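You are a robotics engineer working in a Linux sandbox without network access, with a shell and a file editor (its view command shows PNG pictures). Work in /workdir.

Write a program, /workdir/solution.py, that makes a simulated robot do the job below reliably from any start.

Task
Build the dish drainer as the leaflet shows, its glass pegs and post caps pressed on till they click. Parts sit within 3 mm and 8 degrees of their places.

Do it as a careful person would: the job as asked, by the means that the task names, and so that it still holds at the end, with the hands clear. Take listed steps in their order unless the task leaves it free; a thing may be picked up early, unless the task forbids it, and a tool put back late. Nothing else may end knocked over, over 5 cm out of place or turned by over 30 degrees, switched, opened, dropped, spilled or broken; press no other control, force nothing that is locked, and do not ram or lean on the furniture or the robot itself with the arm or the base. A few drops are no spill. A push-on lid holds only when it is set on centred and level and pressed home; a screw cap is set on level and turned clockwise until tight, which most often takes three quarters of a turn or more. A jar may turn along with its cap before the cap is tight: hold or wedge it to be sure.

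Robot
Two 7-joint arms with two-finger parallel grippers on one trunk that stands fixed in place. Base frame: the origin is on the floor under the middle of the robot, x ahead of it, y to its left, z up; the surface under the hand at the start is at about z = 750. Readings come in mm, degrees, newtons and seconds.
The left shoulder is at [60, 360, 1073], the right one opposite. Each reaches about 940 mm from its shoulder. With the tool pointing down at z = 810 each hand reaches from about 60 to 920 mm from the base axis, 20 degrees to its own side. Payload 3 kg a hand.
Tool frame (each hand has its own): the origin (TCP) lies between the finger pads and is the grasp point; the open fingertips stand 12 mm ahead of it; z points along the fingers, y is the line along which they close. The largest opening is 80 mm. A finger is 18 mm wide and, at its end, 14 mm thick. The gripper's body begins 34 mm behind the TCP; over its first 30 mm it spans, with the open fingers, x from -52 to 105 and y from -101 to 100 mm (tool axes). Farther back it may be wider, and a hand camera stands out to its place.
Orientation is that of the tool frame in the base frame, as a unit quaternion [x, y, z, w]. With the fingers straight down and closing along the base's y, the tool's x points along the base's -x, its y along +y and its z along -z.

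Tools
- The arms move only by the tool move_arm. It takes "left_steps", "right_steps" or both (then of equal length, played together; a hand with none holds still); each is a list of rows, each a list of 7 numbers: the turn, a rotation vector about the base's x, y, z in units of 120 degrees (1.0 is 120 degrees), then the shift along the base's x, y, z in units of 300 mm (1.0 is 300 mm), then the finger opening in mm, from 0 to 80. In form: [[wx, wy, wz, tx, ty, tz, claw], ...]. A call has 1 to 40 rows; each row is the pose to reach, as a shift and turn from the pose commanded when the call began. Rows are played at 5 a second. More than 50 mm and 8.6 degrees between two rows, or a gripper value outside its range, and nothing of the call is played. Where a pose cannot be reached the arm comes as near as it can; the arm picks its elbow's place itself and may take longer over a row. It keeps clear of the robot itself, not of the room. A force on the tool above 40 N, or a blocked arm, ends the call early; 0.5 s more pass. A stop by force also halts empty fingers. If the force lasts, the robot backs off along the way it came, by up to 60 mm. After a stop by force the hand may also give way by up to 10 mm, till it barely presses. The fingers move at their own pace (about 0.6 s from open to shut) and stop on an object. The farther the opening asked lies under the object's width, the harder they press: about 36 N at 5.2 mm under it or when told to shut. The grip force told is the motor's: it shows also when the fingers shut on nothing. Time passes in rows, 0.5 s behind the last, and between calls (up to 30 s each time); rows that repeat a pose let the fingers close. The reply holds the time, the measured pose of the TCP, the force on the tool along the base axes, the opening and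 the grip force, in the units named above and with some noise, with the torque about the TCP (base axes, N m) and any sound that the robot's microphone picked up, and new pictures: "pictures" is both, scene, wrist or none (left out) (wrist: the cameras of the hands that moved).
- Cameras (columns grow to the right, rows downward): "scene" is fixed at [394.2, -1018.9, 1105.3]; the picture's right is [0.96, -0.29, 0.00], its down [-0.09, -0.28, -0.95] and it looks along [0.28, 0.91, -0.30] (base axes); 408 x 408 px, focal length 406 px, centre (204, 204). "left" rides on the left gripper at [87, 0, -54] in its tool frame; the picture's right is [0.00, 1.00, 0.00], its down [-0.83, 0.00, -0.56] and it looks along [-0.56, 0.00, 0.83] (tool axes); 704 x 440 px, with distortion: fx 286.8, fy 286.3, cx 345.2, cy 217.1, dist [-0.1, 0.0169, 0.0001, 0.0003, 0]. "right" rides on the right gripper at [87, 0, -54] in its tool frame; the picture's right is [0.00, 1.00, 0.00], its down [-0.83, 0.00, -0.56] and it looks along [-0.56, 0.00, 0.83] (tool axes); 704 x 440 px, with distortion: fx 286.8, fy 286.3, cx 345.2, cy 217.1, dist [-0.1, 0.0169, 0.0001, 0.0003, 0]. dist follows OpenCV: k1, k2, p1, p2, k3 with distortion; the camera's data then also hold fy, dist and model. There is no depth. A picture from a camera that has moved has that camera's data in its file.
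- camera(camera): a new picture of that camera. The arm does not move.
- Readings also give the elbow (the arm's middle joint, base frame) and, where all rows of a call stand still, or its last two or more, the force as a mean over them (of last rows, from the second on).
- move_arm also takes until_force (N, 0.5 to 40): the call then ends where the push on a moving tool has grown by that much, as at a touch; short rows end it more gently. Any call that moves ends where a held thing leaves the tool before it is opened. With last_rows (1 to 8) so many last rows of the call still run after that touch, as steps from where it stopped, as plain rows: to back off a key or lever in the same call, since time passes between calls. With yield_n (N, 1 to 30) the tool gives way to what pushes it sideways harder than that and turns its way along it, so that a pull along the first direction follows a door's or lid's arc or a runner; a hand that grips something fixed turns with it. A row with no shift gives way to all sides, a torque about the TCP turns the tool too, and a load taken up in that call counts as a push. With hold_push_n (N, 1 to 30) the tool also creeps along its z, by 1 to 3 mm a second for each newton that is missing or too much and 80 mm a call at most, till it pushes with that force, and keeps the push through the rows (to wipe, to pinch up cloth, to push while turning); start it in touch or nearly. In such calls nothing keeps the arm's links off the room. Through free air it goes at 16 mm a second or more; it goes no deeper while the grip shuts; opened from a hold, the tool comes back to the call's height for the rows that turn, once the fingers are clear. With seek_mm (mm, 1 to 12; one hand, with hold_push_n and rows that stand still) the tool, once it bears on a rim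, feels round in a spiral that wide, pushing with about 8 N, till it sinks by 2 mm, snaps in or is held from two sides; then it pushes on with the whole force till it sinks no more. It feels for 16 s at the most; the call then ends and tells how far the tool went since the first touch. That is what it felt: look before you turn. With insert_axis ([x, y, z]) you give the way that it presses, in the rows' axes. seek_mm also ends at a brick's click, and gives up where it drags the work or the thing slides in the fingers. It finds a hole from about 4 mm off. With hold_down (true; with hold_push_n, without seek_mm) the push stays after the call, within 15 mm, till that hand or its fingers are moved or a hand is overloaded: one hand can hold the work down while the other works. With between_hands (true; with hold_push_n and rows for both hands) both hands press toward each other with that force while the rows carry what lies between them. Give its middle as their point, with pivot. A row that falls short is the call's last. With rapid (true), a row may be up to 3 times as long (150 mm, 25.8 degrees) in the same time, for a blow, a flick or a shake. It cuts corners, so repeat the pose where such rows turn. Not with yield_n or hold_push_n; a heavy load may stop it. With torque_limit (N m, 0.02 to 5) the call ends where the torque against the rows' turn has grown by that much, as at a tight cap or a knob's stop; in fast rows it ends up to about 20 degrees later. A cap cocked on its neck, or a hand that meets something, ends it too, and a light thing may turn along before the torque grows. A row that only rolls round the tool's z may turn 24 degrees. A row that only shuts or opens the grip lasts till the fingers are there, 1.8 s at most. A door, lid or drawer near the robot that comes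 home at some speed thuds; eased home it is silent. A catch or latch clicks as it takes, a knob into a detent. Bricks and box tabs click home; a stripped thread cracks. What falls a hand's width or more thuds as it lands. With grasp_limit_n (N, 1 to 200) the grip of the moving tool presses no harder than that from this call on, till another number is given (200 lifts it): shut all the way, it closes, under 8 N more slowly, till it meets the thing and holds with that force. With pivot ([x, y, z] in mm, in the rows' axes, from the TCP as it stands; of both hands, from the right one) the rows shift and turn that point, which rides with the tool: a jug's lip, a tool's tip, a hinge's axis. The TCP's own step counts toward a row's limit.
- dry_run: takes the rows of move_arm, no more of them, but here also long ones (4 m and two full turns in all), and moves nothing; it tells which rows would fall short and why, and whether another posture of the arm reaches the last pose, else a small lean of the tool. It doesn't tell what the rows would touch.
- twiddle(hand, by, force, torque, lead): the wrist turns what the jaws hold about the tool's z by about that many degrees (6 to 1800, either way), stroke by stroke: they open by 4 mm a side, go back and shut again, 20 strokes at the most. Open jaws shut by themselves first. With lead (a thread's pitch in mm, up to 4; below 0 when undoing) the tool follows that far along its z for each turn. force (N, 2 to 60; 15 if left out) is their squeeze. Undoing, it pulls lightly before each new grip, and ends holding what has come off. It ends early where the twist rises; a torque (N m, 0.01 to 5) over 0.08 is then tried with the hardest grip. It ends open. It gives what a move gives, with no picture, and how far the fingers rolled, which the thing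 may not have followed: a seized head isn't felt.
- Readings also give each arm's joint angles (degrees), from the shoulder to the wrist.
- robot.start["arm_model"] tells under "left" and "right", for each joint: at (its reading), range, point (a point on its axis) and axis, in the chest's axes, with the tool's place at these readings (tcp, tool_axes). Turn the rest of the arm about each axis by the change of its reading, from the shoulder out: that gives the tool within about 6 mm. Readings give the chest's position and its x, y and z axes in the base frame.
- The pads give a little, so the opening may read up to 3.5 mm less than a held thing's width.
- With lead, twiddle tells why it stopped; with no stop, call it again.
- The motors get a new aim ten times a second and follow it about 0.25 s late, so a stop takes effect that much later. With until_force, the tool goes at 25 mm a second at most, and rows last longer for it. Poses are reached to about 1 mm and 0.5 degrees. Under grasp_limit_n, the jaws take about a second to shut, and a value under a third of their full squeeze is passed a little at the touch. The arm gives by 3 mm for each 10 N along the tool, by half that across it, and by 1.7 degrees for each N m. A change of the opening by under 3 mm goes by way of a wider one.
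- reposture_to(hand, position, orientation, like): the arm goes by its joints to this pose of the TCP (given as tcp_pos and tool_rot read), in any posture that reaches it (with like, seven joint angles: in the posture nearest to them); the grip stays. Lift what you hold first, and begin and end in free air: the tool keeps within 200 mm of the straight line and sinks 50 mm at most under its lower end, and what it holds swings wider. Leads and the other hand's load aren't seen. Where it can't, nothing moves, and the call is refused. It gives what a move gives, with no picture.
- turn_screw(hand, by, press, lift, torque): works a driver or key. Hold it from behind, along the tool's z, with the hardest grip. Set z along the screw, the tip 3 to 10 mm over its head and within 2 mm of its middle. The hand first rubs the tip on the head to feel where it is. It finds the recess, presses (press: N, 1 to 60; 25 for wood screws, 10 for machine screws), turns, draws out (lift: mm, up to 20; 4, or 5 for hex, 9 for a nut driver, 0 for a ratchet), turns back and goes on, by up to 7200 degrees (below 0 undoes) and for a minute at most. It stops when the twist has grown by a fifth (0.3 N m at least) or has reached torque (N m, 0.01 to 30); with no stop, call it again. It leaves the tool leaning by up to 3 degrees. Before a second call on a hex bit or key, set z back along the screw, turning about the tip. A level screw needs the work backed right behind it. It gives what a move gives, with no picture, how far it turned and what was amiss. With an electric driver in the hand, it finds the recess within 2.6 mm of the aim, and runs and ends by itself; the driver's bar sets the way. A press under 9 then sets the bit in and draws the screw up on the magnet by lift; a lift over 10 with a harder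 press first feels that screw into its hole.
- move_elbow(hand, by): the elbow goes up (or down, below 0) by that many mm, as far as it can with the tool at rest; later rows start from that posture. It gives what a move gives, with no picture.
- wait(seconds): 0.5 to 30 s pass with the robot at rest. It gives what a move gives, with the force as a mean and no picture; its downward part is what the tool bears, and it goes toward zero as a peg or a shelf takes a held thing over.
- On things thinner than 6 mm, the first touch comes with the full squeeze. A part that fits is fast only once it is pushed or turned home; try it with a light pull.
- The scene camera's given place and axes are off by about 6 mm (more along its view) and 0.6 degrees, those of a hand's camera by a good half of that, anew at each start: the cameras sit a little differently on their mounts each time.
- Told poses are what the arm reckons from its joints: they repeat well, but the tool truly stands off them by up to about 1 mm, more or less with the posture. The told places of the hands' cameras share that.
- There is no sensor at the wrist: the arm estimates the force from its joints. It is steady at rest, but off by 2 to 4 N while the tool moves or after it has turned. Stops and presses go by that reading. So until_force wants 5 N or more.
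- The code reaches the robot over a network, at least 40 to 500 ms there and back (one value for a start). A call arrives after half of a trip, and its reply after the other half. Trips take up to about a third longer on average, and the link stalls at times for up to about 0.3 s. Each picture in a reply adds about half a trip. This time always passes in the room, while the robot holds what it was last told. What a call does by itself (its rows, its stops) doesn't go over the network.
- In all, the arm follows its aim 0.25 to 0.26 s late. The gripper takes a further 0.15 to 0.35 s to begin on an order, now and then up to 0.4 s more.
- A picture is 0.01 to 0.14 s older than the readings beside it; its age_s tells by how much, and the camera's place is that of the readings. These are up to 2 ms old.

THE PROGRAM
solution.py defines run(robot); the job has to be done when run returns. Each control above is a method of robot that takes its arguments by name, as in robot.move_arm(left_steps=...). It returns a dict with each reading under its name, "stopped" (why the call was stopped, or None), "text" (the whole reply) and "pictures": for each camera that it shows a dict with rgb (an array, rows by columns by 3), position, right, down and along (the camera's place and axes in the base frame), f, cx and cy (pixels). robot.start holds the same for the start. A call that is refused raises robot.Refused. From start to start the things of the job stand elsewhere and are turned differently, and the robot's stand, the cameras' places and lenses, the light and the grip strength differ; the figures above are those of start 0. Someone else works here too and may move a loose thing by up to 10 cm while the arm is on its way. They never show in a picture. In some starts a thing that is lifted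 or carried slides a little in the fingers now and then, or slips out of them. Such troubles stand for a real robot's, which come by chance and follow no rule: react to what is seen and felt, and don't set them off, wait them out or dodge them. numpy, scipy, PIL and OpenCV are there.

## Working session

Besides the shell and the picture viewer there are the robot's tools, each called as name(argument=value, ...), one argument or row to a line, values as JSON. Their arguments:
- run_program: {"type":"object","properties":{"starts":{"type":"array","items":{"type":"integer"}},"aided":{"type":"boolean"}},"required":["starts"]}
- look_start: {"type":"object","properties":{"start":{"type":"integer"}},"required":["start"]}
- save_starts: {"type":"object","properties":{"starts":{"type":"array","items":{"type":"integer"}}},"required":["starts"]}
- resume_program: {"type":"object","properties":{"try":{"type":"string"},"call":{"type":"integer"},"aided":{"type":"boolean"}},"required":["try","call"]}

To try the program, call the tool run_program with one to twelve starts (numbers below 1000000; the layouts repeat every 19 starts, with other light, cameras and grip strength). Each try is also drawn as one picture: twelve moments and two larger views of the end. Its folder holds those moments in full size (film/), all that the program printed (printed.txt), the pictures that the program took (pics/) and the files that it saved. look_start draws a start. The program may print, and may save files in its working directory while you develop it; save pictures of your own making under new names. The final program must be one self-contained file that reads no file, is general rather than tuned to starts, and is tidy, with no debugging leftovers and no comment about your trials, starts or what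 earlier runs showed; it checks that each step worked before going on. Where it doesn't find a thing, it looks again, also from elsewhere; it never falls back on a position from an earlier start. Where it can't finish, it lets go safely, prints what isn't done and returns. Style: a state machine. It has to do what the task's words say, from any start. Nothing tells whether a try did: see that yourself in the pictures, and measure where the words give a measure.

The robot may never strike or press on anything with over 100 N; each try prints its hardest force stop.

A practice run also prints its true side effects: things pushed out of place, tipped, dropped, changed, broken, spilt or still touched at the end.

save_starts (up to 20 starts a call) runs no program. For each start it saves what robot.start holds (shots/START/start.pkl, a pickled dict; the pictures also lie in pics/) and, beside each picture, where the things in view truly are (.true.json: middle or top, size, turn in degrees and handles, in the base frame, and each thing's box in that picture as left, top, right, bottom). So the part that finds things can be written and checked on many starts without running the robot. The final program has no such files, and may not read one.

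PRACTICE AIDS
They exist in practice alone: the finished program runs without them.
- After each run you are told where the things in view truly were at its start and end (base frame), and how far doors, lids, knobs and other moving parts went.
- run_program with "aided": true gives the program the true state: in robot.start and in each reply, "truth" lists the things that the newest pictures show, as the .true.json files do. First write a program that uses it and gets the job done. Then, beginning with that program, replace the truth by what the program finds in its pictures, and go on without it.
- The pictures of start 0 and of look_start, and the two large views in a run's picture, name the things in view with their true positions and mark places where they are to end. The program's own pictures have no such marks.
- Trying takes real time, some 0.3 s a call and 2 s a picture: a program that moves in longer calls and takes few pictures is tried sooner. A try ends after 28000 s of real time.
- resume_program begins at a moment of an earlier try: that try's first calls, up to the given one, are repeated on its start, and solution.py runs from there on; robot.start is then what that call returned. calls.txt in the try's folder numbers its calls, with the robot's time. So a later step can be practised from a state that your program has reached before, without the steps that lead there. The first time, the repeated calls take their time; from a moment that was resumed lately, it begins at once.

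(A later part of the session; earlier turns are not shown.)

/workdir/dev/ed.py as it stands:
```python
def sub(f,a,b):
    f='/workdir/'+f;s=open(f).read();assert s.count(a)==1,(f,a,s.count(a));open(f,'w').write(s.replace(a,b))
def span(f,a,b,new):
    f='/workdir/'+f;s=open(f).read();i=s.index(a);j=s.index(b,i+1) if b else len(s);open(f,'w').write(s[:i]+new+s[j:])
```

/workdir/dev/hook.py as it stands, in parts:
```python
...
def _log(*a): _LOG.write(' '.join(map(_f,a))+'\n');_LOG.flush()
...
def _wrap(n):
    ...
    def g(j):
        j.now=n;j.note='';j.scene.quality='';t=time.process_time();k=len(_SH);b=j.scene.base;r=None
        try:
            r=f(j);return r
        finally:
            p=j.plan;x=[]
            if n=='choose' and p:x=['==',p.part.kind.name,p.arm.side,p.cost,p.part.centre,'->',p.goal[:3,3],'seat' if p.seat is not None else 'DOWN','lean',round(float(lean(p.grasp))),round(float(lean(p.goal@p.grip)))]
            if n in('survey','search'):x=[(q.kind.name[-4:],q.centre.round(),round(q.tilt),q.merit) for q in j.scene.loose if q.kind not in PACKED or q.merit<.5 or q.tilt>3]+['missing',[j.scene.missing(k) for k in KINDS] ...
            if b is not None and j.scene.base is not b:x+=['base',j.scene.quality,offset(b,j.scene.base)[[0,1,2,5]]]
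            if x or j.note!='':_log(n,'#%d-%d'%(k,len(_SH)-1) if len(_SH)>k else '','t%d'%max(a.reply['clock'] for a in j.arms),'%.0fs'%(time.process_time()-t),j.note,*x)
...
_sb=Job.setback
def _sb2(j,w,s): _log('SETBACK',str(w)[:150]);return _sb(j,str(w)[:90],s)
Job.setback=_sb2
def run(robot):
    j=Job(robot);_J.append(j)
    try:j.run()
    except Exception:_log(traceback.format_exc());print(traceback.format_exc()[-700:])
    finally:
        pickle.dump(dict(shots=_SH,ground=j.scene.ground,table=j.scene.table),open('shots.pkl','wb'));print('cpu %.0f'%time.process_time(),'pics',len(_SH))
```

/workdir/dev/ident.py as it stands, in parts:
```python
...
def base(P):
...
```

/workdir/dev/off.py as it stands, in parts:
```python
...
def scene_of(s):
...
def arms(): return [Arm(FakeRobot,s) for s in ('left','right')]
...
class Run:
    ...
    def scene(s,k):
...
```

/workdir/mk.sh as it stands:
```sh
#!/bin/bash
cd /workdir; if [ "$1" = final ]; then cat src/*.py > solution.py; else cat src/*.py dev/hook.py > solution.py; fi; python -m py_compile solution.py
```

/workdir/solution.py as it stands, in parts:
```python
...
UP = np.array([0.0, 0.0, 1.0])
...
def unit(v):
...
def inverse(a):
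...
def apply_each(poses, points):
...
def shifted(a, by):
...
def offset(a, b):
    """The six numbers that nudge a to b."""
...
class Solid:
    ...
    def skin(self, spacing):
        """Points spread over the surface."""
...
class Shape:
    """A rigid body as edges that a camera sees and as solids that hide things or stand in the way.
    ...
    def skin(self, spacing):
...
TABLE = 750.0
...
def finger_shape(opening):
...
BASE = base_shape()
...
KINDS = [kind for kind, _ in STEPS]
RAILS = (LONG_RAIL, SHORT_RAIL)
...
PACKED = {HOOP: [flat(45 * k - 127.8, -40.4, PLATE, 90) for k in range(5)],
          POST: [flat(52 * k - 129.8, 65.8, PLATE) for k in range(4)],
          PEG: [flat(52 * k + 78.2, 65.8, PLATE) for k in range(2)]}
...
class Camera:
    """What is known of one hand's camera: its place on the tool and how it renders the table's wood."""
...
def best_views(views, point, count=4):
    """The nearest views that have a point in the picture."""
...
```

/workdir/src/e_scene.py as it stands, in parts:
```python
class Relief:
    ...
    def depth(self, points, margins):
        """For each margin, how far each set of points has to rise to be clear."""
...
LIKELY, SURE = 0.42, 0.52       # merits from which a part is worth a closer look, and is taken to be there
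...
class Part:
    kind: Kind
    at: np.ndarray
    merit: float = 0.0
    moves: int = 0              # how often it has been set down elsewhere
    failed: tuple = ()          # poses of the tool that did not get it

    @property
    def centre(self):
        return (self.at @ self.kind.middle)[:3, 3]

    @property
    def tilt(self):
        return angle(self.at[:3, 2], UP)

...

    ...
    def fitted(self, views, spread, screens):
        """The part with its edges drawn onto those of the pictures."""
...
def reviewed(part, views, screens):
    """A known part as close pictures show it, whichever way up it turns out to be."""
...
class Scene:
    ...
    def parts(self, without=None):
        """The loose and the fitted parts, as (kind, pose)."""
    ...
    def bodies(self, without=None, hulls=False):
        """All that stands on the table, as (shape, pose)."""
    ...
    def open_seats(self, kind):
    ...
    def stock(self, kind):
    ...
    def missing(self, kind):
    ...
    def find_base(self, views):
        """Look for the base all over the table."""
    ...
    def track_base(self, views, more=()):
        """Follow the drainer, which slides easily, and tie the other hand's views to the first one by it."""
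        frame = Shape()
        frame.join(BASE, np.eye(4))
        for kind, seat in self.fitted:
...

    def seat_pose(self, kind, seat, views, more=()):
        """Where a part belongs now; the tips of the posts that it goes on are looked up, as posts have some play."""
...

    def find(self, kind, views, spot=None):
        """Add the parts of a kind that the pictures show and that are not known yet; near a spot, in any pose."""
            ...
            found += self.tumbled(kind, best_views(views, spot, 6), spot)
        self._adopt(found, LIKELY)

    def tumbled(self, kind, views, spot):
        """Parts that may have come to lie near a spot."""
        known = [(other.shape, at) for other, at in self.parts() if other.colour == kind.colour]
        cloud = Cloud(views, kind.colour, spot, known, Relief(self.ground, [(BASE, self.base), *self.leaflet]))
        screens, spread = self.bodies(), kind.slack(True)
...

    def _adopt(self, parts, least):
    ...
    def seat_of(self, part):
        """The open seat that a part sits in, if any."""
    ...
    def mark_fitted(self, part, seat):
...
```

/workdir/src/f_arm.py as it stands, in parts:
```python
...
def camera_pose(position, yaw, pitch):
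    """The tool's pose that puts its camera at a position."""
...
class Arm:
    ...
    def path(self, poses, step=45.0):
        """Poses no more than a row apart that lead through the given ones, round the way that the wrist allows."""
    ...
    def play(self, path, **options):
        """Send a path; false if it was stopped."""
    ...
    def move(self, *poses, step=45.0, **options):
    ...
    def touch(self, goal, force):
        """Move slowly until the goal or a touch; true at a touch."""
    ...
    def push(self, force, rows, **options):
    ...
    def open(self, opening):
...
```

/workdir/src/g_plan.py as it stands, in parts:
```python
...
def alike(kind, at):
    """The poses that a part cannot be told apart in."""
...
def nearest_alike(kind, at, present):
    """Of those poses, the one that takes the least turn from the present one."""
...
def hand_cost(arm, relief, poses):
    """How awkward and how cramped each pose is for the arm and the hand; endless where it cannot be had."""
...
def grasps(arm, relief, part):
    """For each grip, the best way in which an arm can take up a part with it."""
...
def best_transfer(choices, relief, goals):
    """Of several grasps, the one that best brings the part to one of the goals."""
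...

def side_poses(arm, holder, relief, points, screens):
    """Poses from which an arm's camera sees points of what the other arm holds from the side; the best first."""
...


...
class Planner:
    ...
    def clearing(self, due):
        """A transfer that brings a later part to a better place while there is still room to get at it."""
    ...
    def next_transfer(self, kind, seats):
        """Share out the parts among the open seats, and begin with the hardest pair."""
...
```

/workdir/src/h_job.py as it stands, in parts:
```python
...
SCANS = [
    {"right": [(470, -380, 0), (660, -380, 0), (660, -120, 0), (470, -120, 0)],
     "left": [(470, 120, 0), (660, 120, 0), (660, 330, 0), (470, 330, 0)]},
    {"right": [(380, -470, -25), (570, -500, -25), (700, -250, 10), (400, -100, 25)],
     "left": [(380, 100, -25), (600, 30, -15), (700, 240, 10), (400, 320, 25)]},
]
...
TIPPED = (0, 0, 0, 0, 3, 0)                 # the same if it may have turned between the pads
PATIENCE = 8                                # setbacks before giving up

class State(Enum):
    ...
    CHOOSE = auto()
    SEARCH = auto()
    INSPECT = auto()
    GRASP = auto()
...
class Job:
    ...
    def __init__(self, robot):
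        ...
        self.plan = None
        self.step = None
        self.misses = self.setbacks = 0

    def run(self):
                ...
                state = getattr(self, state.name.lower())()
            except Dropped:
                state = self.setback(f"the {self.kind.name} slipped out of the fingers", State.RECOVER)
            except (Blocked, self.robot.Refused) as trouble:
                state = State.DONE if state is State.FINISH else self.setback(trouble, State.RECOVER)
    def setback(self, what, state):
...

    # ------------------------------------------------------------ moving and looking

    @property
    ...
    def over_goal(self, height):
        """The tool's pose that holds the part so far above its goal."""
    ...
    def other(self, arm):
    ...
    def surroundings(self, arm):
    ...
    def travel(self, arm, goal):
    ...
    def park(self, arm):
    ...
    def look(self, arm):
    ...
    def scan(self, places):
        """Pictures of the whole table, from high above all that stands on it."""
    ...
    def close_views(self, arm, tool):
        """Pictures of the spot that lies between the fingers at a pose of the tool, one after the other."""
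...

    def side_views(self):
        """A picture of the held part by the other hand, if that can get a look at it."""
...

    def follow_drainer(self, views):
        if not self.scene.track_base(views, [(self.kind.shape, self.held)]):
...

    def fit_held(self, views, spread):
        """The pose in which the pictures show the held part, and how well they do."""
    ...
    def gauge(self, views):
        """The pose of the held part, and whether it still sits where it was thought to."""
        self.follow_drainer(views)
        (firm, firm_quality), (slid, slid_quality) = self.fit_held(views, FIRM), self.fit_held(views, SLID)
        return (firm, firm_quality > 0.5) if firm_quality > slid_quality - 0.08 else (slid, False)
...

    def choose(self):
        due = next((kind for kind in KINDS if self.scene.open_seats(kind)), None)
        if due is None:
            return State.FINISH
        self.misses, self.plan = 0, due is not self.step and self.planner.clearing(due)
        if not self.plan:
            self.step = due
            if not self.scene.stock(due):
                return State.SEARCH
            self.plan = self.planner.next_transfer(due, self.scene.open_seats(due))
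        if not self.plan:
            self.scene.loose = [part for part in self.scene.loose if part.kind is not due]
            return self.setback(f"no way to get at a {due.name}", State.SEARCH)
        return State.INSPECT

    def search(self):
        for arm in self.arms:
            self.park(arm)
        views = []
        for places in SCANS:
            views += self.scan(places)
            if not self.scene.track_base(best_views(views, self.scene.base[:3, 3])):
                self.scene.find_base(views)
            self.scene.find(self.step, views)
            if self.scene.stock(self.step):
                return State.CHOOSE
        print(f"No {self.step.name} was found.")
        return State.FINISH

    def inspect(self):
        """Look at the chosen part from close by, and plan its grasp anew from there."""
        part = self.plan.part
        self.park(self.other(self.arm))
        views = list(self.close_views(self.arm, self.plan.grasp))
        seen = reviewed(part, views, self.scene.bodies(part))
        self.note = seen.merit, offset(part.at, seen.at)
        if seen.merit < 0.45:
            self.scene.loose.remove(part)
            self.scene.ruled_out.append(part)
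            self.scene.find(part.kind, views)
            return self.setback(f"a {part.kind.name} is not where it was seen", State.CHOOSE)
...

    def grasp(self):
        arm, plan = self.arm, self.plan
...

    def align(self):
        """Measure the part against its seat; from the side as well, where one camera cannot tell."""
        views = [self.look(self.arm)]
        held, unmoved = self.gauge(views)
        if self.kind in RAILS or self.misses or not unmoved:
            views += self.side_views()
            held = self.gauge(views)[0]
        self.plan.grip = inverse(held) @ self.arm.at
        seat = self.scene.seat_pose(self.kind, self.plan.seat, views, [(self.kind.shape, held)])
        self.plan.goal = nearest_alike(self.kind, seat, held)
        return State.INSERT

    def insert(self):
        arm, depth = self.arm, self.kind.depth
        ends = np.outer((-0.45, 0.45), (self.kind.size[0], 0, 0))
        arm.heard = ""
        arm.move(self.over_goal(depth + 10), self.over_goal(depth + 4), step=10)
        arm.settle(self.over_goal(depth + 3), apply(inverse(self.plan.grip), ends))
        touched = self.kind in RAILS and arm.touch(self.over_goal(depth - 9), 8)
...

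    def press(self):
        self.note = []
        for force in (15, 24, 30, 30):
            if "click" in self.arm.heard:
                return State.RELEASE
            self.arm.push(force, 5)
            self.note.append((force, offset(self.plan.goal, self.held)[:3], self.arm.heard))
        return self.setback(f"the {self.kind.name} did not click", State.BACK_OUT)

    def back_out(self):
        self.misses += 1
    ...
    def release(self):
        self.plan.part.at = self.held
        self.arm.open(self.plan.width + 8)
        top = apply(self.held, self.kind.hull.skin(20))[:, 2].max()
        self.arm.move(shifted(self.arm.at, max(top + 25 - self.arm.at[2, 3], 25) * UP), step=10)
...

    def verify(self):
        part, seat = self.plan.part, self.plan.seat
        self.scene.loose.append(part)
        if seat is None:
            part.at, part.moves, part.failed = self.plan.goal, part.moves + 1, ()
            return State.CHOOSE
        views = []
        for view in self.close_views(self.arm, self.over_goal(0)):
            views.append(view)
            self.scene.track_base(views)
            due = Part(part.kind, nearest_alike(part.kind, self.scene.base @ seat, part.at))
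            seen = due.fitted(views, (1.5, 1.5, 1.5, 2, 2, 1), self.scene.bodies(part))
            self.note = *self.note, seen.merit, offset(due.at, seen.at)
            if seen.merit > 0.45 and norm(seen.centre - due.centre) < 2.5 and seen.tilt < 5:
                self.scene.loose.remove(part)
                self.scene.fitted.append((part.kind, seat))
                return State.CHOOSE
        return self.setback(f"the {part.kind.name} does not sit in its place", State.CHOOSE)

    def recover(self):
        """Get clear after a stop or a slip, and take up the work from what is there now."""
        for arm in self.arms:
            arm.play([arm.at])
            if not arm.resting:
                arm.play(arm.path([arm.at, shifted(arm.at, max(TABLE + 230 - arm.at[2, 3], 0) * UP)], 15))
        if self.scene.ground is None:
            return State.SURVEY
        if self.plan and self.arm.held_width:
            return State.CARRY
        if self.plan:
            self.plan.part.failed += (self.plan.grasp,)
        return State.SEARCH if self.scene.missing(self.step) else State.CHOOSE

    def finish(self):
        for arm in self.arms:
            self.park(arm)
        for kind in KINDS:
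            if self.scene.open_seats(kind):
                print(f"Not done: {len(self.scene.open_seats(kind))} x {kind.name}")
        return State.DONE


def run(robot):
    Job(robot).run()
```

```bash
cd /workdir/dev && python - <<'E'
from ed import *
sub('src/e_scene.py','''        known = [(other.shape, at) for other, at in self.parts() if other.colour == kind.colour]
''','''        known = self.leaflet + [(other.shape, at) for other, at in self.parts() if other.colour == kind.colour]
        known += {"green": [(BASE, self.base)], "steel": self.trays}.get(kind.colour, [])
''')
f='src/h_job.py'
sub(f,'''    SEARCH = auto()
''','''    LOOK_ROUND = auto()
    SEARCH = auto()
''')
sub(f,'''        self.step = None
''','''        self.step = None            # the kind of part whose turn it is
        self.sought = None          # the kind of part to look for, and the spot where it was last
        self.spot = None
''')
sub(f,'''            except Dropped:
''','''            except Dropped:
                self.lose(Part(self.kind, self.held))
''')
sub(f,'''    # ------------------------------------------------------------ moving and looking
''','''    def lose(self, part):
        self.sought, self.spot, self.step = part.kind, part.centre, None

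    # ------------------------------------------------------------ moving and looking
''')
sub(f,'''    def side_views(self):''','''    def views_round(self, arm, spot):
        """Pictures of a spot from above, from several sides."""
        views = []
        for at in round_poses(arm, self.surroundings(arm), spot):
            self.travel(arm, at)
            views.append(self.look(arm))
        return views

    def side_views(self):''')
span(f,'    def follow_drainer','    def fit_held','''    def locate_drainer(self, views):
        return self.scene.track_base(best_views(views, self.scene.base[:3, 3])) or self.scene.find_base(views)

''')
sub(f,'''        self.follow_drainer(views)
''','')
span(f,'    def choose(','    def grasp(','''    def choose(self):
        due = next((kind for kind in KINDS if self.scene.open_seats(kind)), None)
        if due is None:
            return State.FINISH
        self.sought, self.spot, self.misses = None, None, 0
        self.plan = due is not self.step and self.planner.clearing(due)
        if not self.plan:
            self.step = due
            self.plan = self.scene.stock(due) and self.planner.next_transfer(due, self.scene.open_seats(due))
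        if self.plan:
            return State.INSPECT
        self.scene.loose = [part for part in self.scene.loose if part.kind is not due]
        self.sought = due
        return self.setback(f"no {due.name} is at hand", State.SEARCH)

    def look_round(self):
        """Look for a lost part round about the spot where it was last."""
        self.arm.opening = 80.0
        views = self.views_round(self.arm, self.spot)
        if len(views) > 1:
            self.scene.track_base(views)
            self.scene.find(self.sought, views, self.spot, SURE + 0.05)
        return State.SEARCH if self.scene.missing(self.sought) else State.CHOOSE

    def search(self):
        """Look for a part all over the table."""
        for arm in self.arms:
            self.park(arm)
        views = []
        for places, least in zip(SCANS, (SURE, LIKELY)):
            views += self.scan(places)
            self.locate_drainer(views)
            self.scene.find(self.sought, views, self.spot, least)
            if not self.scene.missing(self.sought):
                return State.CHOOSE
        print(f"A {self.sought.name} was not found.")
        return State.CHOOSE if self.scene.stock(self.sought) or self.sought is not self.step else State.FINISH

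    def inspect(self):
        """Look at the chosen part from close by, and plan its grasp anew from there."""
        part = self.plan.part
        self.park(self.other(self.arm))
        views = list(self.close_views(self.arm, self.plan.grasp))
        seen = reviewed(part, views, self.scene.bodies(part))
        self.note = seen.merit, offset(part.at, seen.at)
        if seen.merit < SURE:
            self.scene.loose.remove(part)
            self.scene.ruled_out.append(part)
            self.lose(part)
            return self.setback(f"a {part.kind.name} is not where it was seen", State.LOOK_ROUND)
        part.at = seen.at
        if (seat := self.scene.seat_of(part)) is not None:
            self.scene.mark_fitted(part, seat)
            return State.CHOOSE
        relief = self.scene.relief(part)
        plan = best_transfer(grasps(self.arm, relief, part), relief, alike(part.kind, self.plan.goal))
        if not plan:
            return self.setback(f"a {part.kind.name} lies otherwise than it seemed", State.CHOOSE)
        self.plan = replace(plan, seat=self.plan.seat)
        return State.GRASP

''')
span(f,'    def align(','    def insert(','''    def align(self):
        """Measure the part against its seat; from the side as well, where one camera cannot tell."""
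        views, load = [self.look(self.arm)], [(self.kind.shape, self.held)]
        if not self.scene.track_base(views, load):
            self.locate_drainer(self.views_round(self.arm, self.scene.base[:3, 3]))
            self.plan.goal = nearest_alike(self.kind, self.scene.base @ self.plan.seat, self.plan.goal)
            return self.setback("the drainer is not where it was", State.CARRY)
        held, unmoved = self.gauge(views)
        if self.kind in RAILS or self.misses or not unmoved:
            views += self.side_views()
            self.scene.track_base(views, load)
            held = self.gauge(views)[0]
        self.plan.grip = inverse(held) @ self.arm.at
        seat = self.scene.seat_pose(self.kind, self.plan.seat, views, load)
        self.plan.goal = shifted(nearest_alike(self.kind, seat, held), (*AIMS[self.misses % len(AIMS)], 0))
        return State.INSERT

''')
sub(f,'''PATIENCE = 8 ''','''AIMS = [(0, 0), (0, 0), (0.8, 0.8), (-0.8, -0.8), (0.8, -0.8), (-0.8, 0.8)]     # where to aim, miss after miss
PATIENCE = 14''')
span(f,'    def press(','    def back_out(','''    def press(self):
        self.note = []
        for force in (15, 22, 30):
            if self.arm.clicked:
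                return State.RELEASE
            self.arm.push(force, 5)
            self.note.append((force, offset(self.plan.goal, self.held)[:3], self.arm.heard))
        return State.RELEASE if self.arm.clicked else self.setback(f"the {self.kind.name} did not click", State.BACK_OUT)

''')
span(f,'    def verify(','    def finish(','''    def verify(self):
        """Look whether the part sits in its place; if not, it counts as loose again."""
        part, seat, views = self.plan.part, self.plan.seat, []
        if seat is None:
            part.at, part.moves, part.failed = self.plan.goal, part.moves + 1, ()
            return State.CHOOSE
        for view in self.close_views(self.arm, self.over_goal(0)):
            views.append(view)
            self.scene.track_base(views)
            due = Part(part.kind, nearest_alike(part.kind, self.scene.base @ seat, part.at))
            seen = due.fitted(views, (1.5, 1.5, 1.5, 2, 2, 1), self.scene.bodies(part))
            self.note = *self.note, seen.merit, offset(due.at, seen.at)
            if (part.kind.clicks and self.arm.clicked) or (seen.merit > LIKELY and self.scene.seat_of(seen) is seat):
                self.scene.mark_fitted(part, seat)
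                return State.CHOOSE
        return self.setback(f"the {part.kind.name} does not sit in its place", State.CHOOSE)

    def recover(self):
        """Get clear after a stop or a slip, and take up the work from what is there now."""
        for arm in self.arms:
            arm.play([arm.at])
            if not arm.resting:
                arm.play(arm.path([arm.at, shifted(arm.at, max(TABLE + 230 - arm.at[2, 3], 0) * UP)], 15))
        if self.scene.ground is None:
            return State.SURVEY
        if not self.plan:
            return State.CHOOSE
        if self.arm.held_width:
            return State.CARRY
        self.plan.part.failed += (self.plan.grasp,)
        return State.LOOK_ROUND if self.sought else State.CHOOSE

''')
sub(f,'''        self.plan.part.at = self.held
''','''        self.plan.part.at = self.held
        self.scene.loose.append(self.plan.part)
''')
sub(f,'''    def finish(self):
        for arm in self.arms:
            self.park(arm)
        for kind in KINDS:
            if self.scene.open_seats(kind):
                print(f"Not done: {len(self.scene.open_seats(kind))} x {kind.name}")
''','''    def finish(self):
        """Put back what is still held, and take the hands away."""
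        for kind in KINDS:
            if self.scene.open_seats(kind):
                print(f"Not done: {len(self.scene.open_seats(kind))} x {kind.name}")
        if self.plan and self.arm.held_width:
            above = shifted(self.plan.grasp, 40 * UP)
            self.travel(self.arm, above)
            self.arm.touch(self.plan.grasp, 6)
            self.arm.open(self.plan.opening)
            self.arm.move(above, step=10)
        for arm in self.arms:
            self.park(arm)
''')
sub('src/e_scene.py','def find(self, kind, views, spot=None):','def find(self, kind, views, spot=None, least=LIKELY):')
sub('src/e_scene.py','self._adopt(found, LIKELY)','self._adopt(found, least)')
sub('src/e_scene.py','''        frame = Shape()
''','''        if not views:
            return False
        frame = Shape()
''')
sub('src/f_arm.py','''    @property
    def resting(self):''','''    @property
    def clicked(self):
        return "snap" in self.heard or "click" in self.heard

    @property
    def resting(self):''')
sub('src/g_plan.py','''def side_poses(''','''def round_poses(arm, relief, spot):
    """Poses from which an arm's camera looks down on a spot from several sides."""
    found, fingers = [], finger_shape(80).skin(9)
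    for way in ((-120, -110), (-120, 110), (30, 110), (30, -110)):
        place = np.add(spot[:2], way)
        tries = np.array([camera_pose((*(place + back * unit((560, arm.sign * 200) - place)), TABLE + height), 0, pitch)
                          for back in (0, 50, 100, 150) for height, pitch in ((240, 22), (300, 22), (300, 0), (380, 22))])
        clear = relief.depth(apply_each(tries, fingers), [15])[0] < (-130 if arm.held_width else -50)
        found += list(tries[clear & np.isfinite(hand_cost(arm, relief, tries))][:1])
    return found


def side_poses(''')
sub('dev/hook.py',"if n in('survey','search'):x=[(q.kind.name[-4:],q.centre.round(),round(q.tilt),q.merit) for q in j.scene.loose if q.kind not in PACKED or q.merit<.5 or q.tilt>3]","if n in('survey','search','look_round'):x=[(q.kind.name[-4:],q.centre.round().astype(int).tolist(),round(q.tilt),q.merit) for q in j.scene.loose if q not in L and (n!='survey' or q.kind not in PACKED or q.merit<.5 or q.tilt>3)]")
sub('dev/hook.py',"b=j.scene.base;r=None","b=j.scene.base;r=None;L=list(j.scene.loose)")
sub('dev/hook.py',"def _sb2(j,w,s): _log('SETBACK',str(w)[:150]);return _sb(j,str(w)[:90],s)","import builtins\ndef print(*a): _log('SAID',*[str(x)[:110] for x in a])\ndef _sb2(j,w,s): return _sb(j,w,s)")
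sub('dev/hook.py',"print(traceback.format_exc()[-700:])","builtins.print(traceback.format_exc()[-300:])")
sub('dev/hook.py',"print('cpu %.0f'%time.process_time(),'pics',len(_SH))","builtins.print('cpu %.0f'%time.process_time(),'pics',len(_SH),'fitted',len(j.scene.fitted),'setbacks',j.setbacks)")
E
cd .. && ./mk.sh && python -m pyflakes solution.py; cd dev; cat > t.py <<'E'
from off import *
sc=scene_of(0);A=arms()
for a in A:
  for spot in ((630,-48,800),(500,400,800),(870,-350,760),(430,-100,760)):
    print(a.side,spot,[(p@Camera.NOMINAL)[:3,3].round().astype(int).tolist() for p in round_poses(a,sc.relief(),np.array(spot))])
E
python t.py; OMP_NUM_THREADS=1 python plan.py 8 11 12 4
```

```text
left (630, -48, 800) [[510, -158, 990], [510, 62, 990], [660, 62, 1050], [633, -62, 1050]]
left (500, 400, 800) [[380, 290, 990], [455, 380, 1050], [540, 410, 990], [530, 290, 990]]
left (870, -350, 760) []
left (430, -100, 760) [[336, -167, 990], [310, 10, 990], [460, 10, 990], [460, -210, 990]]
right (630, -48, 800) [[510, -158, 990], [510, 62, 990], [642, 15, 1050], [660, -158, 990]]
right (500, 400, 800) [[397, 243, 990], [539, 140, 1050]]
right (870, -350, 760) [[750, -460, 1050], [701, -230, 1050]]
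right (430, -100, 760) [[310, -210, 990], [310, 10, 990], [460, 10, 990], [460, -210, 990]]
8: | l1 l4 l4 l4 l4 | l1 l1 | l3 | l2 l0 l0 l0 | l1 l1 | l5 r0 | r1[cap 522,-105] r4/30>30[cap 612,-90] r1 l2 r1 l1 48s
11: | l7/19>15[cup 508,188 L] r1[rail 620,-412] l1[cap 665,615] l1 l4 l4 l4 l4 | l1 l0 | l7/60>30 | l1 l0 l0 l0 | l2 r0 | r1 l0 | l2 r6/30>30 r4 l0 44s
12: | l8[cup 462,225 L] r1[rail 568,-412] l2[cap 582,615] r1[cap 545,-180] l1 l4 l4 l4 l4 | l1 l0 | l7/60>30 | l0 l0 l0 l0 | l1 r0 | r1[rail 605,-112] l0 r0 | r3 l1 l1 l0 38s
4: | l2 r5 l5 r4 r5 | l1 l0 | l1 | l2 l0 l0 l0 | r2 r1 | r1 r1 | r1 r0 r0 r0 16s
python3.13: No module named pyflakes
```

run_program(
  starts=[0,1,2,3,4,5,6,8,11,12],
)

```text
start 0: the program ran to its end; ended at 886 s after 494 calls; force stops 0; side effects: drainer short1 is still touched; picture: runs/013_start0/film.png
truly, at the start (base frame, mm): drainer base middle [669.0, -49.0, 766.0], turned 179.0 degrees; plate hoop middle [527.0, 197.0, 795.0], turned 0.0 degrees; plate hoop middle [572.0, 197.0, 795.0], turned 0.0 degrees; plate hoop middle [617.0, 197.0, 795.0], turned 0.0 degrees; plate hoop middle [662.0, 197.0, 795.0], turned 0.0 degrees; plate hoop middle [707.0, 197.0, 795.0], turned 0.0 degrees; cutlery cup middle [797.0, 248.0, 802.0], turned -2.0 degrees; corner post middle [525.0, 303.0, 817.0], turned 90.0 degrees; corner post middle [577.0, 303.0, 817.0], turned 90.0 degrees; corner post middle [629.0, 303.0, 817.0], turned 90.0 degrees; corner post middle [681.0, 303.0, 817.0], turned 90.0 degrees; long rail middle [654.0, -223.0, 761.0], turned 164.0 degrees; short rail middle [585.0, -381.0, 772.0], turned -91.0 degrees; long rail middle [646.0, -323.0, 772.0], turned -1.0 degrees; short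 rail middle [569.0, -520.0, 756.0], turned 122.0 degrees; glass peg middle [733.0, 303.0, 798.0], turned 90.0 degrees
truly, at the end (base frame, mm): drainer base middle [669.0, -48.0, 766.0], turned 179.0 degrees; plate hoop middle [664.0, -48.0, 797.0], turned -1.0 degrees; plate hoop middle [697.0, -49.0, 797.0], turned -1.0 degrees; plate hoop middle [730.0, -49.0, 797.0], turned -1.0 degrees; plate hoop middle [763.0, -48.0, 797.0], turned -1.0 degrees; plate hoop middle [631.0, -47.0, 797.0], turned -1.0 degrees; cutlery cup middle [581.0, -73.0, 804.0], turned -27.0 degrees; corner post middle [800.0, -125.0, 819.0], turned 15.0 degrees; corner post middle [538.0, 30.0, 819.0], turned 119.0 degrees; corner post middle [536.0, -123.0, 820.0], turned 111.0 degrees; corner post middle [802.0, 26.0, 819.0], turned 178.0 degrees; long rail middle [669.0, -125.0, 851.0], turned 179.0 degrees; short rail middle [585.0, -381.0, 772.0], turned -91.0 degrees; long rail middle [670.0, 28.0, 851.0], turned -1.0 degrees; short rail middle [635.0, 60.0, 1028.0], turned 90.0 degrees; glass peg middle [563.0, -7.0, 800.0], turned -91.0 degrees
cpu 82 pics 100 fitted 14 setbacks 14

start 1: the program ran to its end; ended at 623 s after 319 calls; force stops 0; side effects: none; picture: runs/013_start1/film.png
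truly, at the start (base frame, mm): drainer base middle [633.0, 56.0, 766.0], turned -165.0 degrees; plate hoop middle [477.0, 297.0, 795.0], turned 0.0 degrees; plate hoop middle [522.0, 297.0, 795.0], turned 0.0 degrees; plate hoop middle [567.0, 297.0, 795.0], turned 0.0 degrees; plate hoop middle [612.0, 297.0, 795.0], turned 0.0 degrees; plate hoop middle [657.0, 297.0, 795.0], turned 0.0 degrees; cutlery cup middle [798.0, 345.0, 794.0], turned -76.0 degrees; corner post middle [475.0, 403.0, 817.0], turned 90.0 degrees; corner post middle [527.0, 403.0, 817.0], turned 90.0 degrees; corner post middle [579.0, 403.0, 817.0], turned 90.0 degrees; corner post middle [631.0, 403.0, 817.0], turned 90.0 degrees; long rail middle [424.0, -161.0, 756.0], turned 91.0 degrees; short rail middle [540.0, -275.0, 772.0], turned -91.0 degrees; long rail middle [601.0, -218.0, 772.0], turned -1.0 degrees; short rail middle [488.0, -377.0, 756.0], turned 80.0 degrees; glass peg middle [683.0, 403.0, 798.0], turned 90.0 degrees
truly, at the end (base frame, mm): drainer base middle [633.0, 56.0, 766.0], turned -165.0 degrees; plate hoop middle [628.0, 56.0, 797.0], turned -165.0 degrees; plate hoop middle [596.0, 47.0, 797.0], turned -165.0 degrees; plate hoop middle [660.0, 64.0, 797.0], turned -165.0 degrees; plate hoop middle [692.0, 72.0, 797.0], turned -165.0 degrees; plate hoop middle [724.0, 80.0, 797.0], turned -165.0 degrees; cutlery cup middle [554.0, 9.0, 804.0], turned -79.0 degrees; corner post middle [486.0, 96.0, 819.0], turned -15.0 degrees; corner post middle [527.0, 403.0, 817.0], turned 90.0 degrees; corner post middle [579.0, 403.0, 817.0], turned 90.0 degrees; corner post middle [780.0, 17.0, 819.0], turned 163.0 degrees; long rail middle [424.0, -161.0, 756.0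], turned 91.0 degrees; short rail middle [540.0, -275.0, 772.0], turned -91.0 degrees; long rail middle [601.0, -218.0, 772.0], turned -1.0 degrees; short rail middle [488.0, -377.0, 756.0], turned 80.0 degrees; glass peg middle [553.0, 77.0, 800.0], turned -105.0 degrees
cpu 69 pics 54 fitted 9 setbacks 14

start 2: the program ran to its end; ended at 748 s after 416 calls; force stops 0; side effects: none; picture: runs/013_start2/film.png
truly, at the start (base frame, mm): drainer base middle [661.0, -20.0, 766.0], turned 14.0 degrees; plate hoop middle [542.0, 240.0, 795.0], turned -2.0 degrees; plate hoop middle [587.0, 239.0, 795.0], turned -2.0 degrees; plate hoop middle [632.0, 237.0, 795.0], turned -2.0 degrees; plate hoop middle [677.0, 236.0, 795.0], turned -2.0 degrees; plate hoop middle [722.0, 234.0, 795.0], turned -2.0 degrees; cutlery cup middle [590.0, 438.0, 794.0], turned 158.0 degrees; corner post middle [543.0, 346.0, 817.0], turned 88.0 degrees; corner post middle [595.0, 345.0, 817.0], turned 88.0 degrees; corner post middle [647.0, 343.0, 817.0], turned 88.0 degrees; corner post middle [699.0, 341.0, 817.0], turned 88.0 degrees; long rail middle [655.0, -211.0, 772.0], turned 0.0 degrees; short rail middle [595.0, -321.0, 772.0], turned -90.0 degrees; long rail middle [655.0, -263.0, 772.0], turned 0.0 degrees; short rail middle [536.0, -444.0, 761.0], turned 132.0 degrees; glass peg middle [751.0, 339.0, 798.0], turned 88.0 degrees
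truly, at the end (base frame, mm): drainer base middle [661.0, -20.0, 766.0], turned 14.0 degrees; plate hoop middle [698.0, -11.0, 797.0], turned 13.0 degrees; plate hoop middle [570.0, -43.0, 797.0], turned -166.0 degrees; plate hoop middle [602.0, -34.0, 797.0], turned -166.0 degrees; plate hoop middle [666.0, -20.0, 797.0], turned -167.0 degrees; plate hoop middle [634.0, -27.0, 797.0], turned -166.0 degrees; cutlery cup middle [741.0, 25.0, 804.0], turned 102.0 degrees; corner post middle [551.0, -125.0, 819.0], turned 172.0 degrees; corner post middle [773.0, 85.0, 819.0], turned 104.0 degrees; corner post middle [515.0, 23.0, 819.0], turned -47.0 degrees; corner post middle [807.0, -63.0, 819.0], turned -167.0 degrees; long rail middle [678.0, -95.0, 851.0], turned 14.0 degrees; short rail middle [595.0, -321.0, 772.0], turned -90.0 degrees; long rail middle [644.0, 53.0, 851.0], turned 14.0 degrees; short rail middle [484.0, 210.0, 756.0], turned -1.0 degrees; glass peg middle [741.0, -42.0, 800.0], turned -107.0 degrees
cpu 75 pics 75 fitted 14 setbacks 14

start 3: the program ran to its end; ended at 759 s after 393 calls; force stops 0; side effects: drainer post2 is still touched; picture: runs/013_start3/film.png
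truly, at the start (base frame, mm): drainer base middle [692.0, 0.0, 766.0], turned -170.0 degrees; plate hoop middle [546.0, 234.0, 795.0], turned 3.0 degrees; plate hoop middle [591.0, 237.0, 795.0], turned 3.0 degrees; plate hoop middle [636.0, 240.0, 795.0], turned 3.0 degrees; plate hoop middle [681.0, 243.0, 795.0], turned 3.0 degrees; plate hoop middle [726.0, 245.0, 795.0], turned 3.0 degrees; cutlery cup middle [643.0, 458.0, 794.0], turned -90.0 degrees; corner post middle [538.0, 340.0, 817.0], turned 93.0 degrees; corner post middle [589.0, 343.0, 817.0], turned 93.0 degrees; corner post middle [641.0, 346.0, 817.0], turned 93.0 degrees; corner post middle [693.0, 350.0, 817.0], turned 93.0 degrees; long rail middle [655.0, -211.0, 772.0], turned 0.0 degrees; short rail middle [546.0, -428.0, 756.0], turned -102.0 degrees; long rail middle [655.0, -263.0, 772.0], turned 0.0 degrees; short rail middle [580.0, -310.0, 772.0], turned 92.0 degrees; glass peg middle [745.0, 353.0, 798.0], turned 93.0 degrees
truly, at the end (base frame, mm): drainer base middle [689.0, 0.0, 766.0], turned -170.0 degrees; plate hoop middle [749.0, 11.0, 797.0], turned 10.0 degrees; plate hoop middle [717.0, 5.0, 797.0], turned 10.0 degrees; plate hoop middle [684.0, -1.0, 797.0], turned -170.0 degrees; plate hoop middle [652.0, -7.0, 797.0], turned -170.0 degrees; plate hoop middle [781.0, 17.0, 797.0], turned -170.0 degrees; cutlery cup middle [606.0, -41.0, 804.0], turned -153.0 degrees; corner post middle [538.0, 340.0, 817.0], turned 93.0 degrees; corner post middle [589.0, 343.0, 817.0], turned 93.0 degrees; corner post middle [749.0, 134.0, 958.0], turned -149.0 degrees; corner post middle [832.0, -51.0, 819.0], turned -35.0 degrees; long rail middle [655.0, -211.0, 772.0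], turned 0.0 degrees; short rail middle [546.0, -428.0, 756.0], turned -102.0 degrees; long rail middle [655.0, -263.0, 772.0], turned 0.0 degrees; short rail middle [580.0, -310.0, 772.0], turned 92.0 degrees; glass peg middle [578.0, 21.0, 800.0], turned -160.0 degrees
cpu 73 pics 77 fitted 9 setbacks 14

start 4: the program ran to its end; ended at 1148 s after 525 calls; force stops 2, the hardest at 40 N; side effects: drainer cap2 is still touched; picture: runs/013_start4/film.png
truly, at the start (base frame, mm): drainer base middle [561.0, -29.0, 766.0], turned 169.0 degrees; plate hoop middle [452.0, 215.0, 795.0], turned 1.0 degrees; plate hoop middle [497.0, 216.0, 795.0], turned 1.0 degrees; plate hoop middle [542.0, 217.0, 795.0], turned 1.0 degrees; plate hoop middle [587.0, 218.0, 795.0], turned 1.0 degrees; plate hoop middle [632.0, 219.0, 795.0], turned 1.0 degrees; cutlery cup middle [434.0, 450.0, 794.0], turned 174.0 degrees; corner post middle [447.0, 321.0, 817.0], turned 91.0 degrees; corner post middle [499.0, 322.0, 817.0], turned 91.0 degrees; corner post middle [551.0, 323.0, 817.0], turned 91.0 degrees; corner post middle [603.0, 325.0, 817.0], turned 91.0 degrees; long rail middle [541.0, -202.0, 772.0], turned -3.0 degrees; short rail middle [497.0, -473.0, 756.0], turned -133.0 degrees; long rail middle [538.0, -254.0, 772.0], turned -3.0 degrees; short rail middle [473.0, -363.0, 772.0], turned -93.0 degrees; glass peg middle [655.0, 326.0, 798.0], turned 91.0 degrees
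truly, at the end (base frame, mm): drainer base middle [561.0, -29.0, 766.0], turned 169.0 degrees; plate hoop middle [524.0, -21.0, 797.0], turned 169.0 degrees; plate hoop middle [556.0, -28.0, 797.0], turned -11.0 degrees; plate hoop middle [653.0, -48.0, 797.0], turned -11.0 degrees; plate hoop middle [620.0, -41.0, 797.0], turned -11.0 degrees; plate hoop middle [589.0, -35.0, 797.0], turned 169.0 degrees; cutlery cup middle [469.0, -37.0, 804.0], turned 68.0 degrees; corner post middle [676.0, -130.0, 819.0], turned 168.0 degrees; corner post middle [446.0, 70.0, 819.0], turned -42.0 degrees; corner post middle [417.0, -78.0, 819.0], turned 108.0 degrees; corner post middle [705.0, 19.0, 819.0], turned -116.0 degrees; long rail middle [546.0, -103.0, 851.0], turned -11.0 degrees; short rail middle [430.0, -4.0, 863.0], turned -11.0 degrees; long rail middle [576.0, 45.0, 851.0], turned -11.0 degrees; short rail middle [690.0, -55.0, 863.0], turned -11.0 degrees; glass peg middle [465.0, 30.0, 800.0], turned 116.0 degrees
cpu 193 pics 94 fitted 16 setbacks 14

start 5: the program ran to its end; ended at 781 s after 356 calls; force stops 12, the hardest at 55 N; side effects: none; picture: runs/013_start5/film.png
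truly, at the start (base frame, mm): drainer base middle [580.0, 97.0, 766.0], turned -90.0 degrees; plate hoop middle [446.0, 331.0, 795.0], turned 0.0 degrees; plate hoop middle [491.0, 331.0, 795.0], turned 0.0 degrees; plate hoop middle [536.0, 331.0, 795.0], turned 0.0 degrees; plate hoop middle [581.0, 331.0, 795.0], turned 0.0 degrees; plate hoop middle [626.0, 331.0, 795.0], turned 0.0 degrees; cutlery cup middle [518.0, 599.0, 794.0], turned -10.0 degrees; corner post middle [443.0, 437.0, 817.0], turned 90.0 degrees; corner post middle [495.0, 437.0, 817.0], turned 90.0 degrees; corner post middle [547.0, 437.0, 817.0], turned 90.0 degrees; corner post middle [599.0, 437.0, 817.0], turned 90.0 degrees; long rail middle [405.0, 23.0, 760.0], turned -84.0 degrees; short rail middle [488.0, -219.0, 772.0], turned -87.0 degrees; long rail middle [544.0, -158.0, 772.0], turned 3.0 degrees; short rail middle [439.0, -350.0, 756.0], turned 59.0 degrees; glass peg middle [651.0, 437.0, 798.0], turned 90.0 degrees
truly, at the end (base frame, mm): drainer base middle [580.0, 98.0, 766.0], turned -90.0 degrees; plate hoop middle [580.0, 60.0, 797.0], turned -90.0 degrees; plate hoop middle [580.0, 192.0, 797.0], turned -90.0 degrees; plate hoop middle [579.0, 159.0, 797.0], turned -90.0 degrees; plate hoop middle [580.0, 126.0, 797.0], turned -90.0 degrees; plate hoop middle [580.0, 93.0, 797.0], turned -90.0 degrees; cutlery cup middle [605.0, 10.0, 804.0], turned 135.0 degrees; corner post middle [655.0, -35.0, 819.0], turned -76.0 degrees; corner post middle [504.0, 230.0, 819.0], turned 60.0 degrees; corner post middle [656.0, 229.0, 819.0], turned -31.0 degrees; corner post middle [604.0, 505.0, 760.0], turned -50.0 degrees; long rail middle [405.0, 23.0, 760.0],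 turned -84.0 degrees; short rail middle [488.0, -219.0, 772.0], turned -87.0 degrees; long rail middle [544.0, -158.0, 772.0], turned 3.0 degrees; short rail middle [439.0, -350.0, 756.0], turned 59.0 degrees; glass peg middle [539.0, 26.0, 800.0], turned -2.0 degrees
cpu 69 pics 60 fitted 11 setbacks 14

start 6: the program ran to its end; ended at 722 s after 371 calls; force stops 0; side effects: none; picture: runs/013_start6/film.png
truly, at the start (base frame, mm): drainer base middle [707.0, 61.0, 766.0], turned -91.0 degrees; plate hoop middle [527.0, 297.0, 795.0], turned 0.0 degrees; plate hoop middle [572.0, 297.0, 795.0], turned 0.0 degrees; plate hoop middle [617.0, 297.0, 795.0], turned 0.0 degrees; plate hoop middle [662.0, 297.0, 795.0], turned 0.0 degrees; plate hoop middle [707.0, 297.0, 795.0], turned 0.0 degrees; cutlery cup middle [539.0, 108.0, 794.0], turned -85.0 degrees; corner post middle [525.0, 403.0, 817.0], turned 90.0 degrees; corner post middle [577.0, 403.0, 817.0], turned 90.0 degrees; corner post middle [629.0, 403.0, 817.0], turned 90.0 degrees; corner post middle [681.0, 403.0, 817.0], turned 90.0 degrees; long rail middle [655.0, -161.0, 772.0], turned 0.0 degrees; short rail middle [595.0, -271.0, 772.0], turned -90.0 degrees; long rail middle [655.0, -213.0, 772.0], turned 0.0 degrees; short rail middle [805.0, -311.0, 764.0], turned -62.0 degrees; glass peg middle [733.0, 403.0, 798.0], turned 90.0 degrees
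truly, at the end (base frame, mm): drainer base middle [707.0, 61.0, 766.0], turned -91.0 degrees; plate hoop middle [708.0, 89.0, 797.0], turned 89.0 degrees; plate hoop middle [707.0, 23.0, 797.0], turned 90.0 degrees; plate hoop middle [708.0, 121.0, 797.0], turned -91.0 degrees; plate hoop middle [707.0, 56.0, 797.0], turned -91.0 degrees; plate hoop middle [708.0, 155.0, 797.0], turned -91.0 degrees; cutlery cup middle [733.0, -27.0, 804.0], turned -144.0 degrees; corner post middle [784.0, 192.0, 819.0], turned -77.0 degrees; corner post middle [629.0, -70.0, 819.0], turned 179.0 degrees; corner post middle [632.0, 194.0, 819.0], turned 55.0 degrees; corner post middle [781.0, -72.0, 819.0], turned 166.0 degrees; long rail middle [604.0, -450.0, 756.0], turned 30.0 degrees; short rail middle [595.0, -271.0, 772.0], turned -90.0 degrees; long rail middle [655.0, -213.0, 772.0], turned 0.0 degrees; short rail middle [805.0, -311.0, 764.0], turned -62.0 degrees; glass peg middle [666.0, -46.0, 800.0], turned 14.0 degrees
cpu 85 pics 68 fitted 11 setbacks 14

start 8: the program ran to its end; ended at 514 s after 268 calls; force stops 0; side effects: none; picture: runs/013_start8/film.png
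truly, at the start (base frame, mm): drainer base middle [673.0, 157.0, 766.0], turned 10.0 degrees; plate hoop middle [527.0, 397.0, 795.0], turned 0.0 degrees; plate hoop middle [572.0, 397.0, 795.0], turned 0.0 degrees; plate hoop middle [617.0, 397.0, 795.0], turned 0.0 degrees; plate hoop middle [662.0, 397.0, 795.0], turned 0.0 degrees; plate hoop middle [707.0, 397.0, 795.0], turned 0.0 degrees; cutlery cup middle [843.0, 440.0, 797.0], turned -6.0 degrees; corner post middle [525.0, 503.0, 817.0], turned 90.0 degrees; corner post middle [577.0, 503.0, 817.0], turned 90.0 degrees; corner post middle [629.0, 503.0, 817.0], turned 90.0 degrees; corner post middle [681.0, 503.0, 817.0], turned 90.0 degrees; long rail middle [646.0, -67.0, 772.0], turned -1.0 degrees; short rail middle [692.0, -187.0, 769.0], turned 77.0 degrees; long rail middle [645.0, -119.0, 772.0], turned -1.0 degrees; short rail middle [526.0, -297.0, 765.0], turned 6.0 degrees; glass peg middle [733.0, 503.0, 798.0], turned 90.0 degrees
truly, at the end (base frame, mm): drainer base middle [673.0, 157.0, 766.0], turned 10.0 degrees; plate hoop middle [710.0, 164.0, 797.0], turned -170.0 degrees; plate hoop middle [613.0, 146.0, 797.0], turned -170.0 degrees; plate hoop middle [645.0, 152.0, 797.0], turned -170.0 degrees; plate hoop middle [678.0, 158.0, 797.0], turned -170.0 degrees; plate hoop middle [580.0, 142.0, 797.0], turned -170.0 degrees; cutlery cup middle [512.0, 294.0, 776.0], turned -59.0 degrees; corner post middle [525.0, 503.0, 817.0], turned 90.0 degrees; corner post middle [577.0, 503.0, 817.0], turned 90.0 degrees; corner post middle [629.0, 503.0, 817.0], turned 90.0 degrees; corner post middle [681.0, 503.0, 817.0], turned 90.0 degrees; long rail middle [646.0, -67.0, 772.0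], turned -1.0 degrees; short rail middle [692.0, -187.0, 769.0], turned 77.0 degrees; long rail middle [645.0, -119.0, 772.0], turned -1.0 degrees; short rail middle [526.0, -297.0, 765.0], turned 6.0 degrees; glass peg middle [751.0, 130.0, 800.0], turned -95.0 degrees
cpu 97 pics 60 fitted 7 setbacks 14

start 11: the program ran to its end; ended at 605 s after 325 calls; force stops 0; side effects: drainer cup is still touched; picture: runs/013_start11/film.png
truly, at the start (base frame, mm): drainer base middle [683.0, 147.0, 766.0], turned -89.0 degrees; plate hoop middle [535.0, 388.0, 795.0], turned 1.0 degrees; plate hoop middle [580.0, 388.0, 795.0], turned 1.0 degrees; plate hoop middle [625.0, 389.0, 795.0], turned 1.0 degrees; plate hoop middle [670.0, 390.0, 795.0], turned 1.0 degrees; plate hoop middle [715.0, 390.0, 795.0], turned 1.0 degrees; cutlery cup middle [868.0, 360.0, 794.0], turned 19.0 degrees; corner post middle [532.0, 494.0, 817.0], turned 91.0 degrees; corner post middle [584.0, 495.0, 817.0], turned 91.0 degrees; corner post middle [635.0, 495.0, 817.0], turned 91.0 degrees; corner post middle [687.0, 496.0, 817.0], turned 91.0 degrees; long rail middle [655.0, -61.0, 772.0], turned 0.0 degrees; short rail middle [559.0, -313.0, 756.0], turned -76.0 degrees; long rail middle [655.0, -113.0, 772.0], turned 0.0 degrees; short rail middle [561.0, -178.0, 772.0], turned 111.0 degrees; glass peg middle [739.0, 496.0, 798.0], turned 91.0 degrees
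truly, at the end (base frame, mm): drainer base middle [682.0, 147.0, 766.0], turned -89.0 degrees; plate hoop middle [681.0, 208.0, 797.0], turned -88.0 degrees; plate hoop middle [683.0, 109.0, 797.0], turned -88.0 degrees; plate hoop middle [683.0, 142.0, 797.0], turned -89.0 degrees; plate hoop middle [681.0, 175.0, 797.0], turned -89.0 degrees; plate hoop middle [680.0, 240.0, 797.0], turned -89.0 degrees; cutlery cup middle [751.0, 72.0, 968.0], turned 14.0 degrees; corner post middle [532.0, 494.0, 817.0], turned 91.0 degrees; corner post middle [584.0, 495.0, 817.0], turned 91.0 degrees; corner post middle [635.0, 495.0, 817.0], turned 91.0 degrees; corner post middle [687.0, 496.0, 817.0], turned 91.0 degrees; long rail middle [620.0, -413.0, 756.0], turned 180.0 degrees; short rail middle [559.0, -313.0, 756.0], turned -76.0 degrees; long rail middle [655.0, -113.0, 772.0], turned 0.0 degrees; short rail middle [561.0, -178.0, 772.0], turned 111.0 degrees; glass peg middle [645.0, 40.0, 800.0], turned -60.0 degrees
cpu 89 pics 61 fitted 7 setbacks 14

start 12: the program ran to its end; ended at 805 s after 401 calls; force stops 0; side effects: drainer post2 is still touched; picture: runs/013_start12/film.png
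truly, at the start (base frame, mm): drainer base middle [630.0, 147.0, 766.0], turned -90.0 degrees; plate hoop middle [487.0, 413.0, 795.0], turned -6.0 degrees; plate hoop middle [532.0, 408.0, 795.0], turned -6.0 degrees; plate hoop middle [577.0, 403.0, 795.0], turned -6.0 degrees; plate hoop middle [621.0, 398.0, 795.0], turned -6.0 degrees; plate hoop middle [666.0, 393.0, 795.0], turned -6.0 degrees; cutlery cup middle [600.0, 630.0, 776.0], turned -18.0 degrees; corner post middle [497.0, 519.0, 817.0], turned 84.0 degrees; corner post middle [548.0, 513.0, 817.0], turned 84.0 degrees; corner post middle [600.0, 507.0, 817.0], turned 84.0 degrees; corner post middle [652.0, 502.0, 817.0], turned 84.0 degrees; long rail middle [605.0, -61.0, 772.0], turned 0.0 degrees; short rail middle [479.0, -245.0, 764.0], turned 28.0 degrees; long rail middle [628.0, -113.0, 772.0], turned -4.0 degrees; short rail middle [599.0, -308.0, 761.0], turned -159.0 degrees; glass peg middle [704.0, 496.0, 798.0], turned 84.0 degrees
truly, at the end (base frame, mm): drainer base middle [630.0, 147.0, 766.0], turned -90.0 degrees; plate hoop middle [631.0, 208.0, 797.0], turned -90.0 degrees; plate hoop middle [630.0, 109.0, 797.0], turned -90.0 degrees; plate hoop middle [631.0, 142.0, 797.0], turned -90.0 degrees; plate hoop middle [629.0, 175.0, 797.0], turned -90.0 degrees; plate hoop middle [631.0, 241.0, 797.0], turned -90.0 degrees; cutlery cup middle [656.0, 60.0, 804.0], turned 69.0 degrees; corner post middle [497.0, 519.0, 817.0], turned 84.0 degrees; corner post middle [548.0, 513.0, 817.0], turned 84.0 degrees; corner post middle [698.0, 18.0, 1118.0], turned 11.0 degrees; corner post middle [652.0, 502.0, 817.0], turned 84.0 degrees; long rail middle [568.0, -412.0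, 756.0], turned -180.0 degrees; short rail middle [479.0, -245.0, 764.0], turned 28.0 degrees; long rail middle [628.0, -113.0, 772.0], turned -4.0 degrees; short rail middle [599.0, -308.0, 761.0], turned -159.0 degrees; glass peg middle [590.0, 41.0, 800.0], turned -76.0 degrees
cpu 90 pics 71 fitted 8 setbacks 14
```

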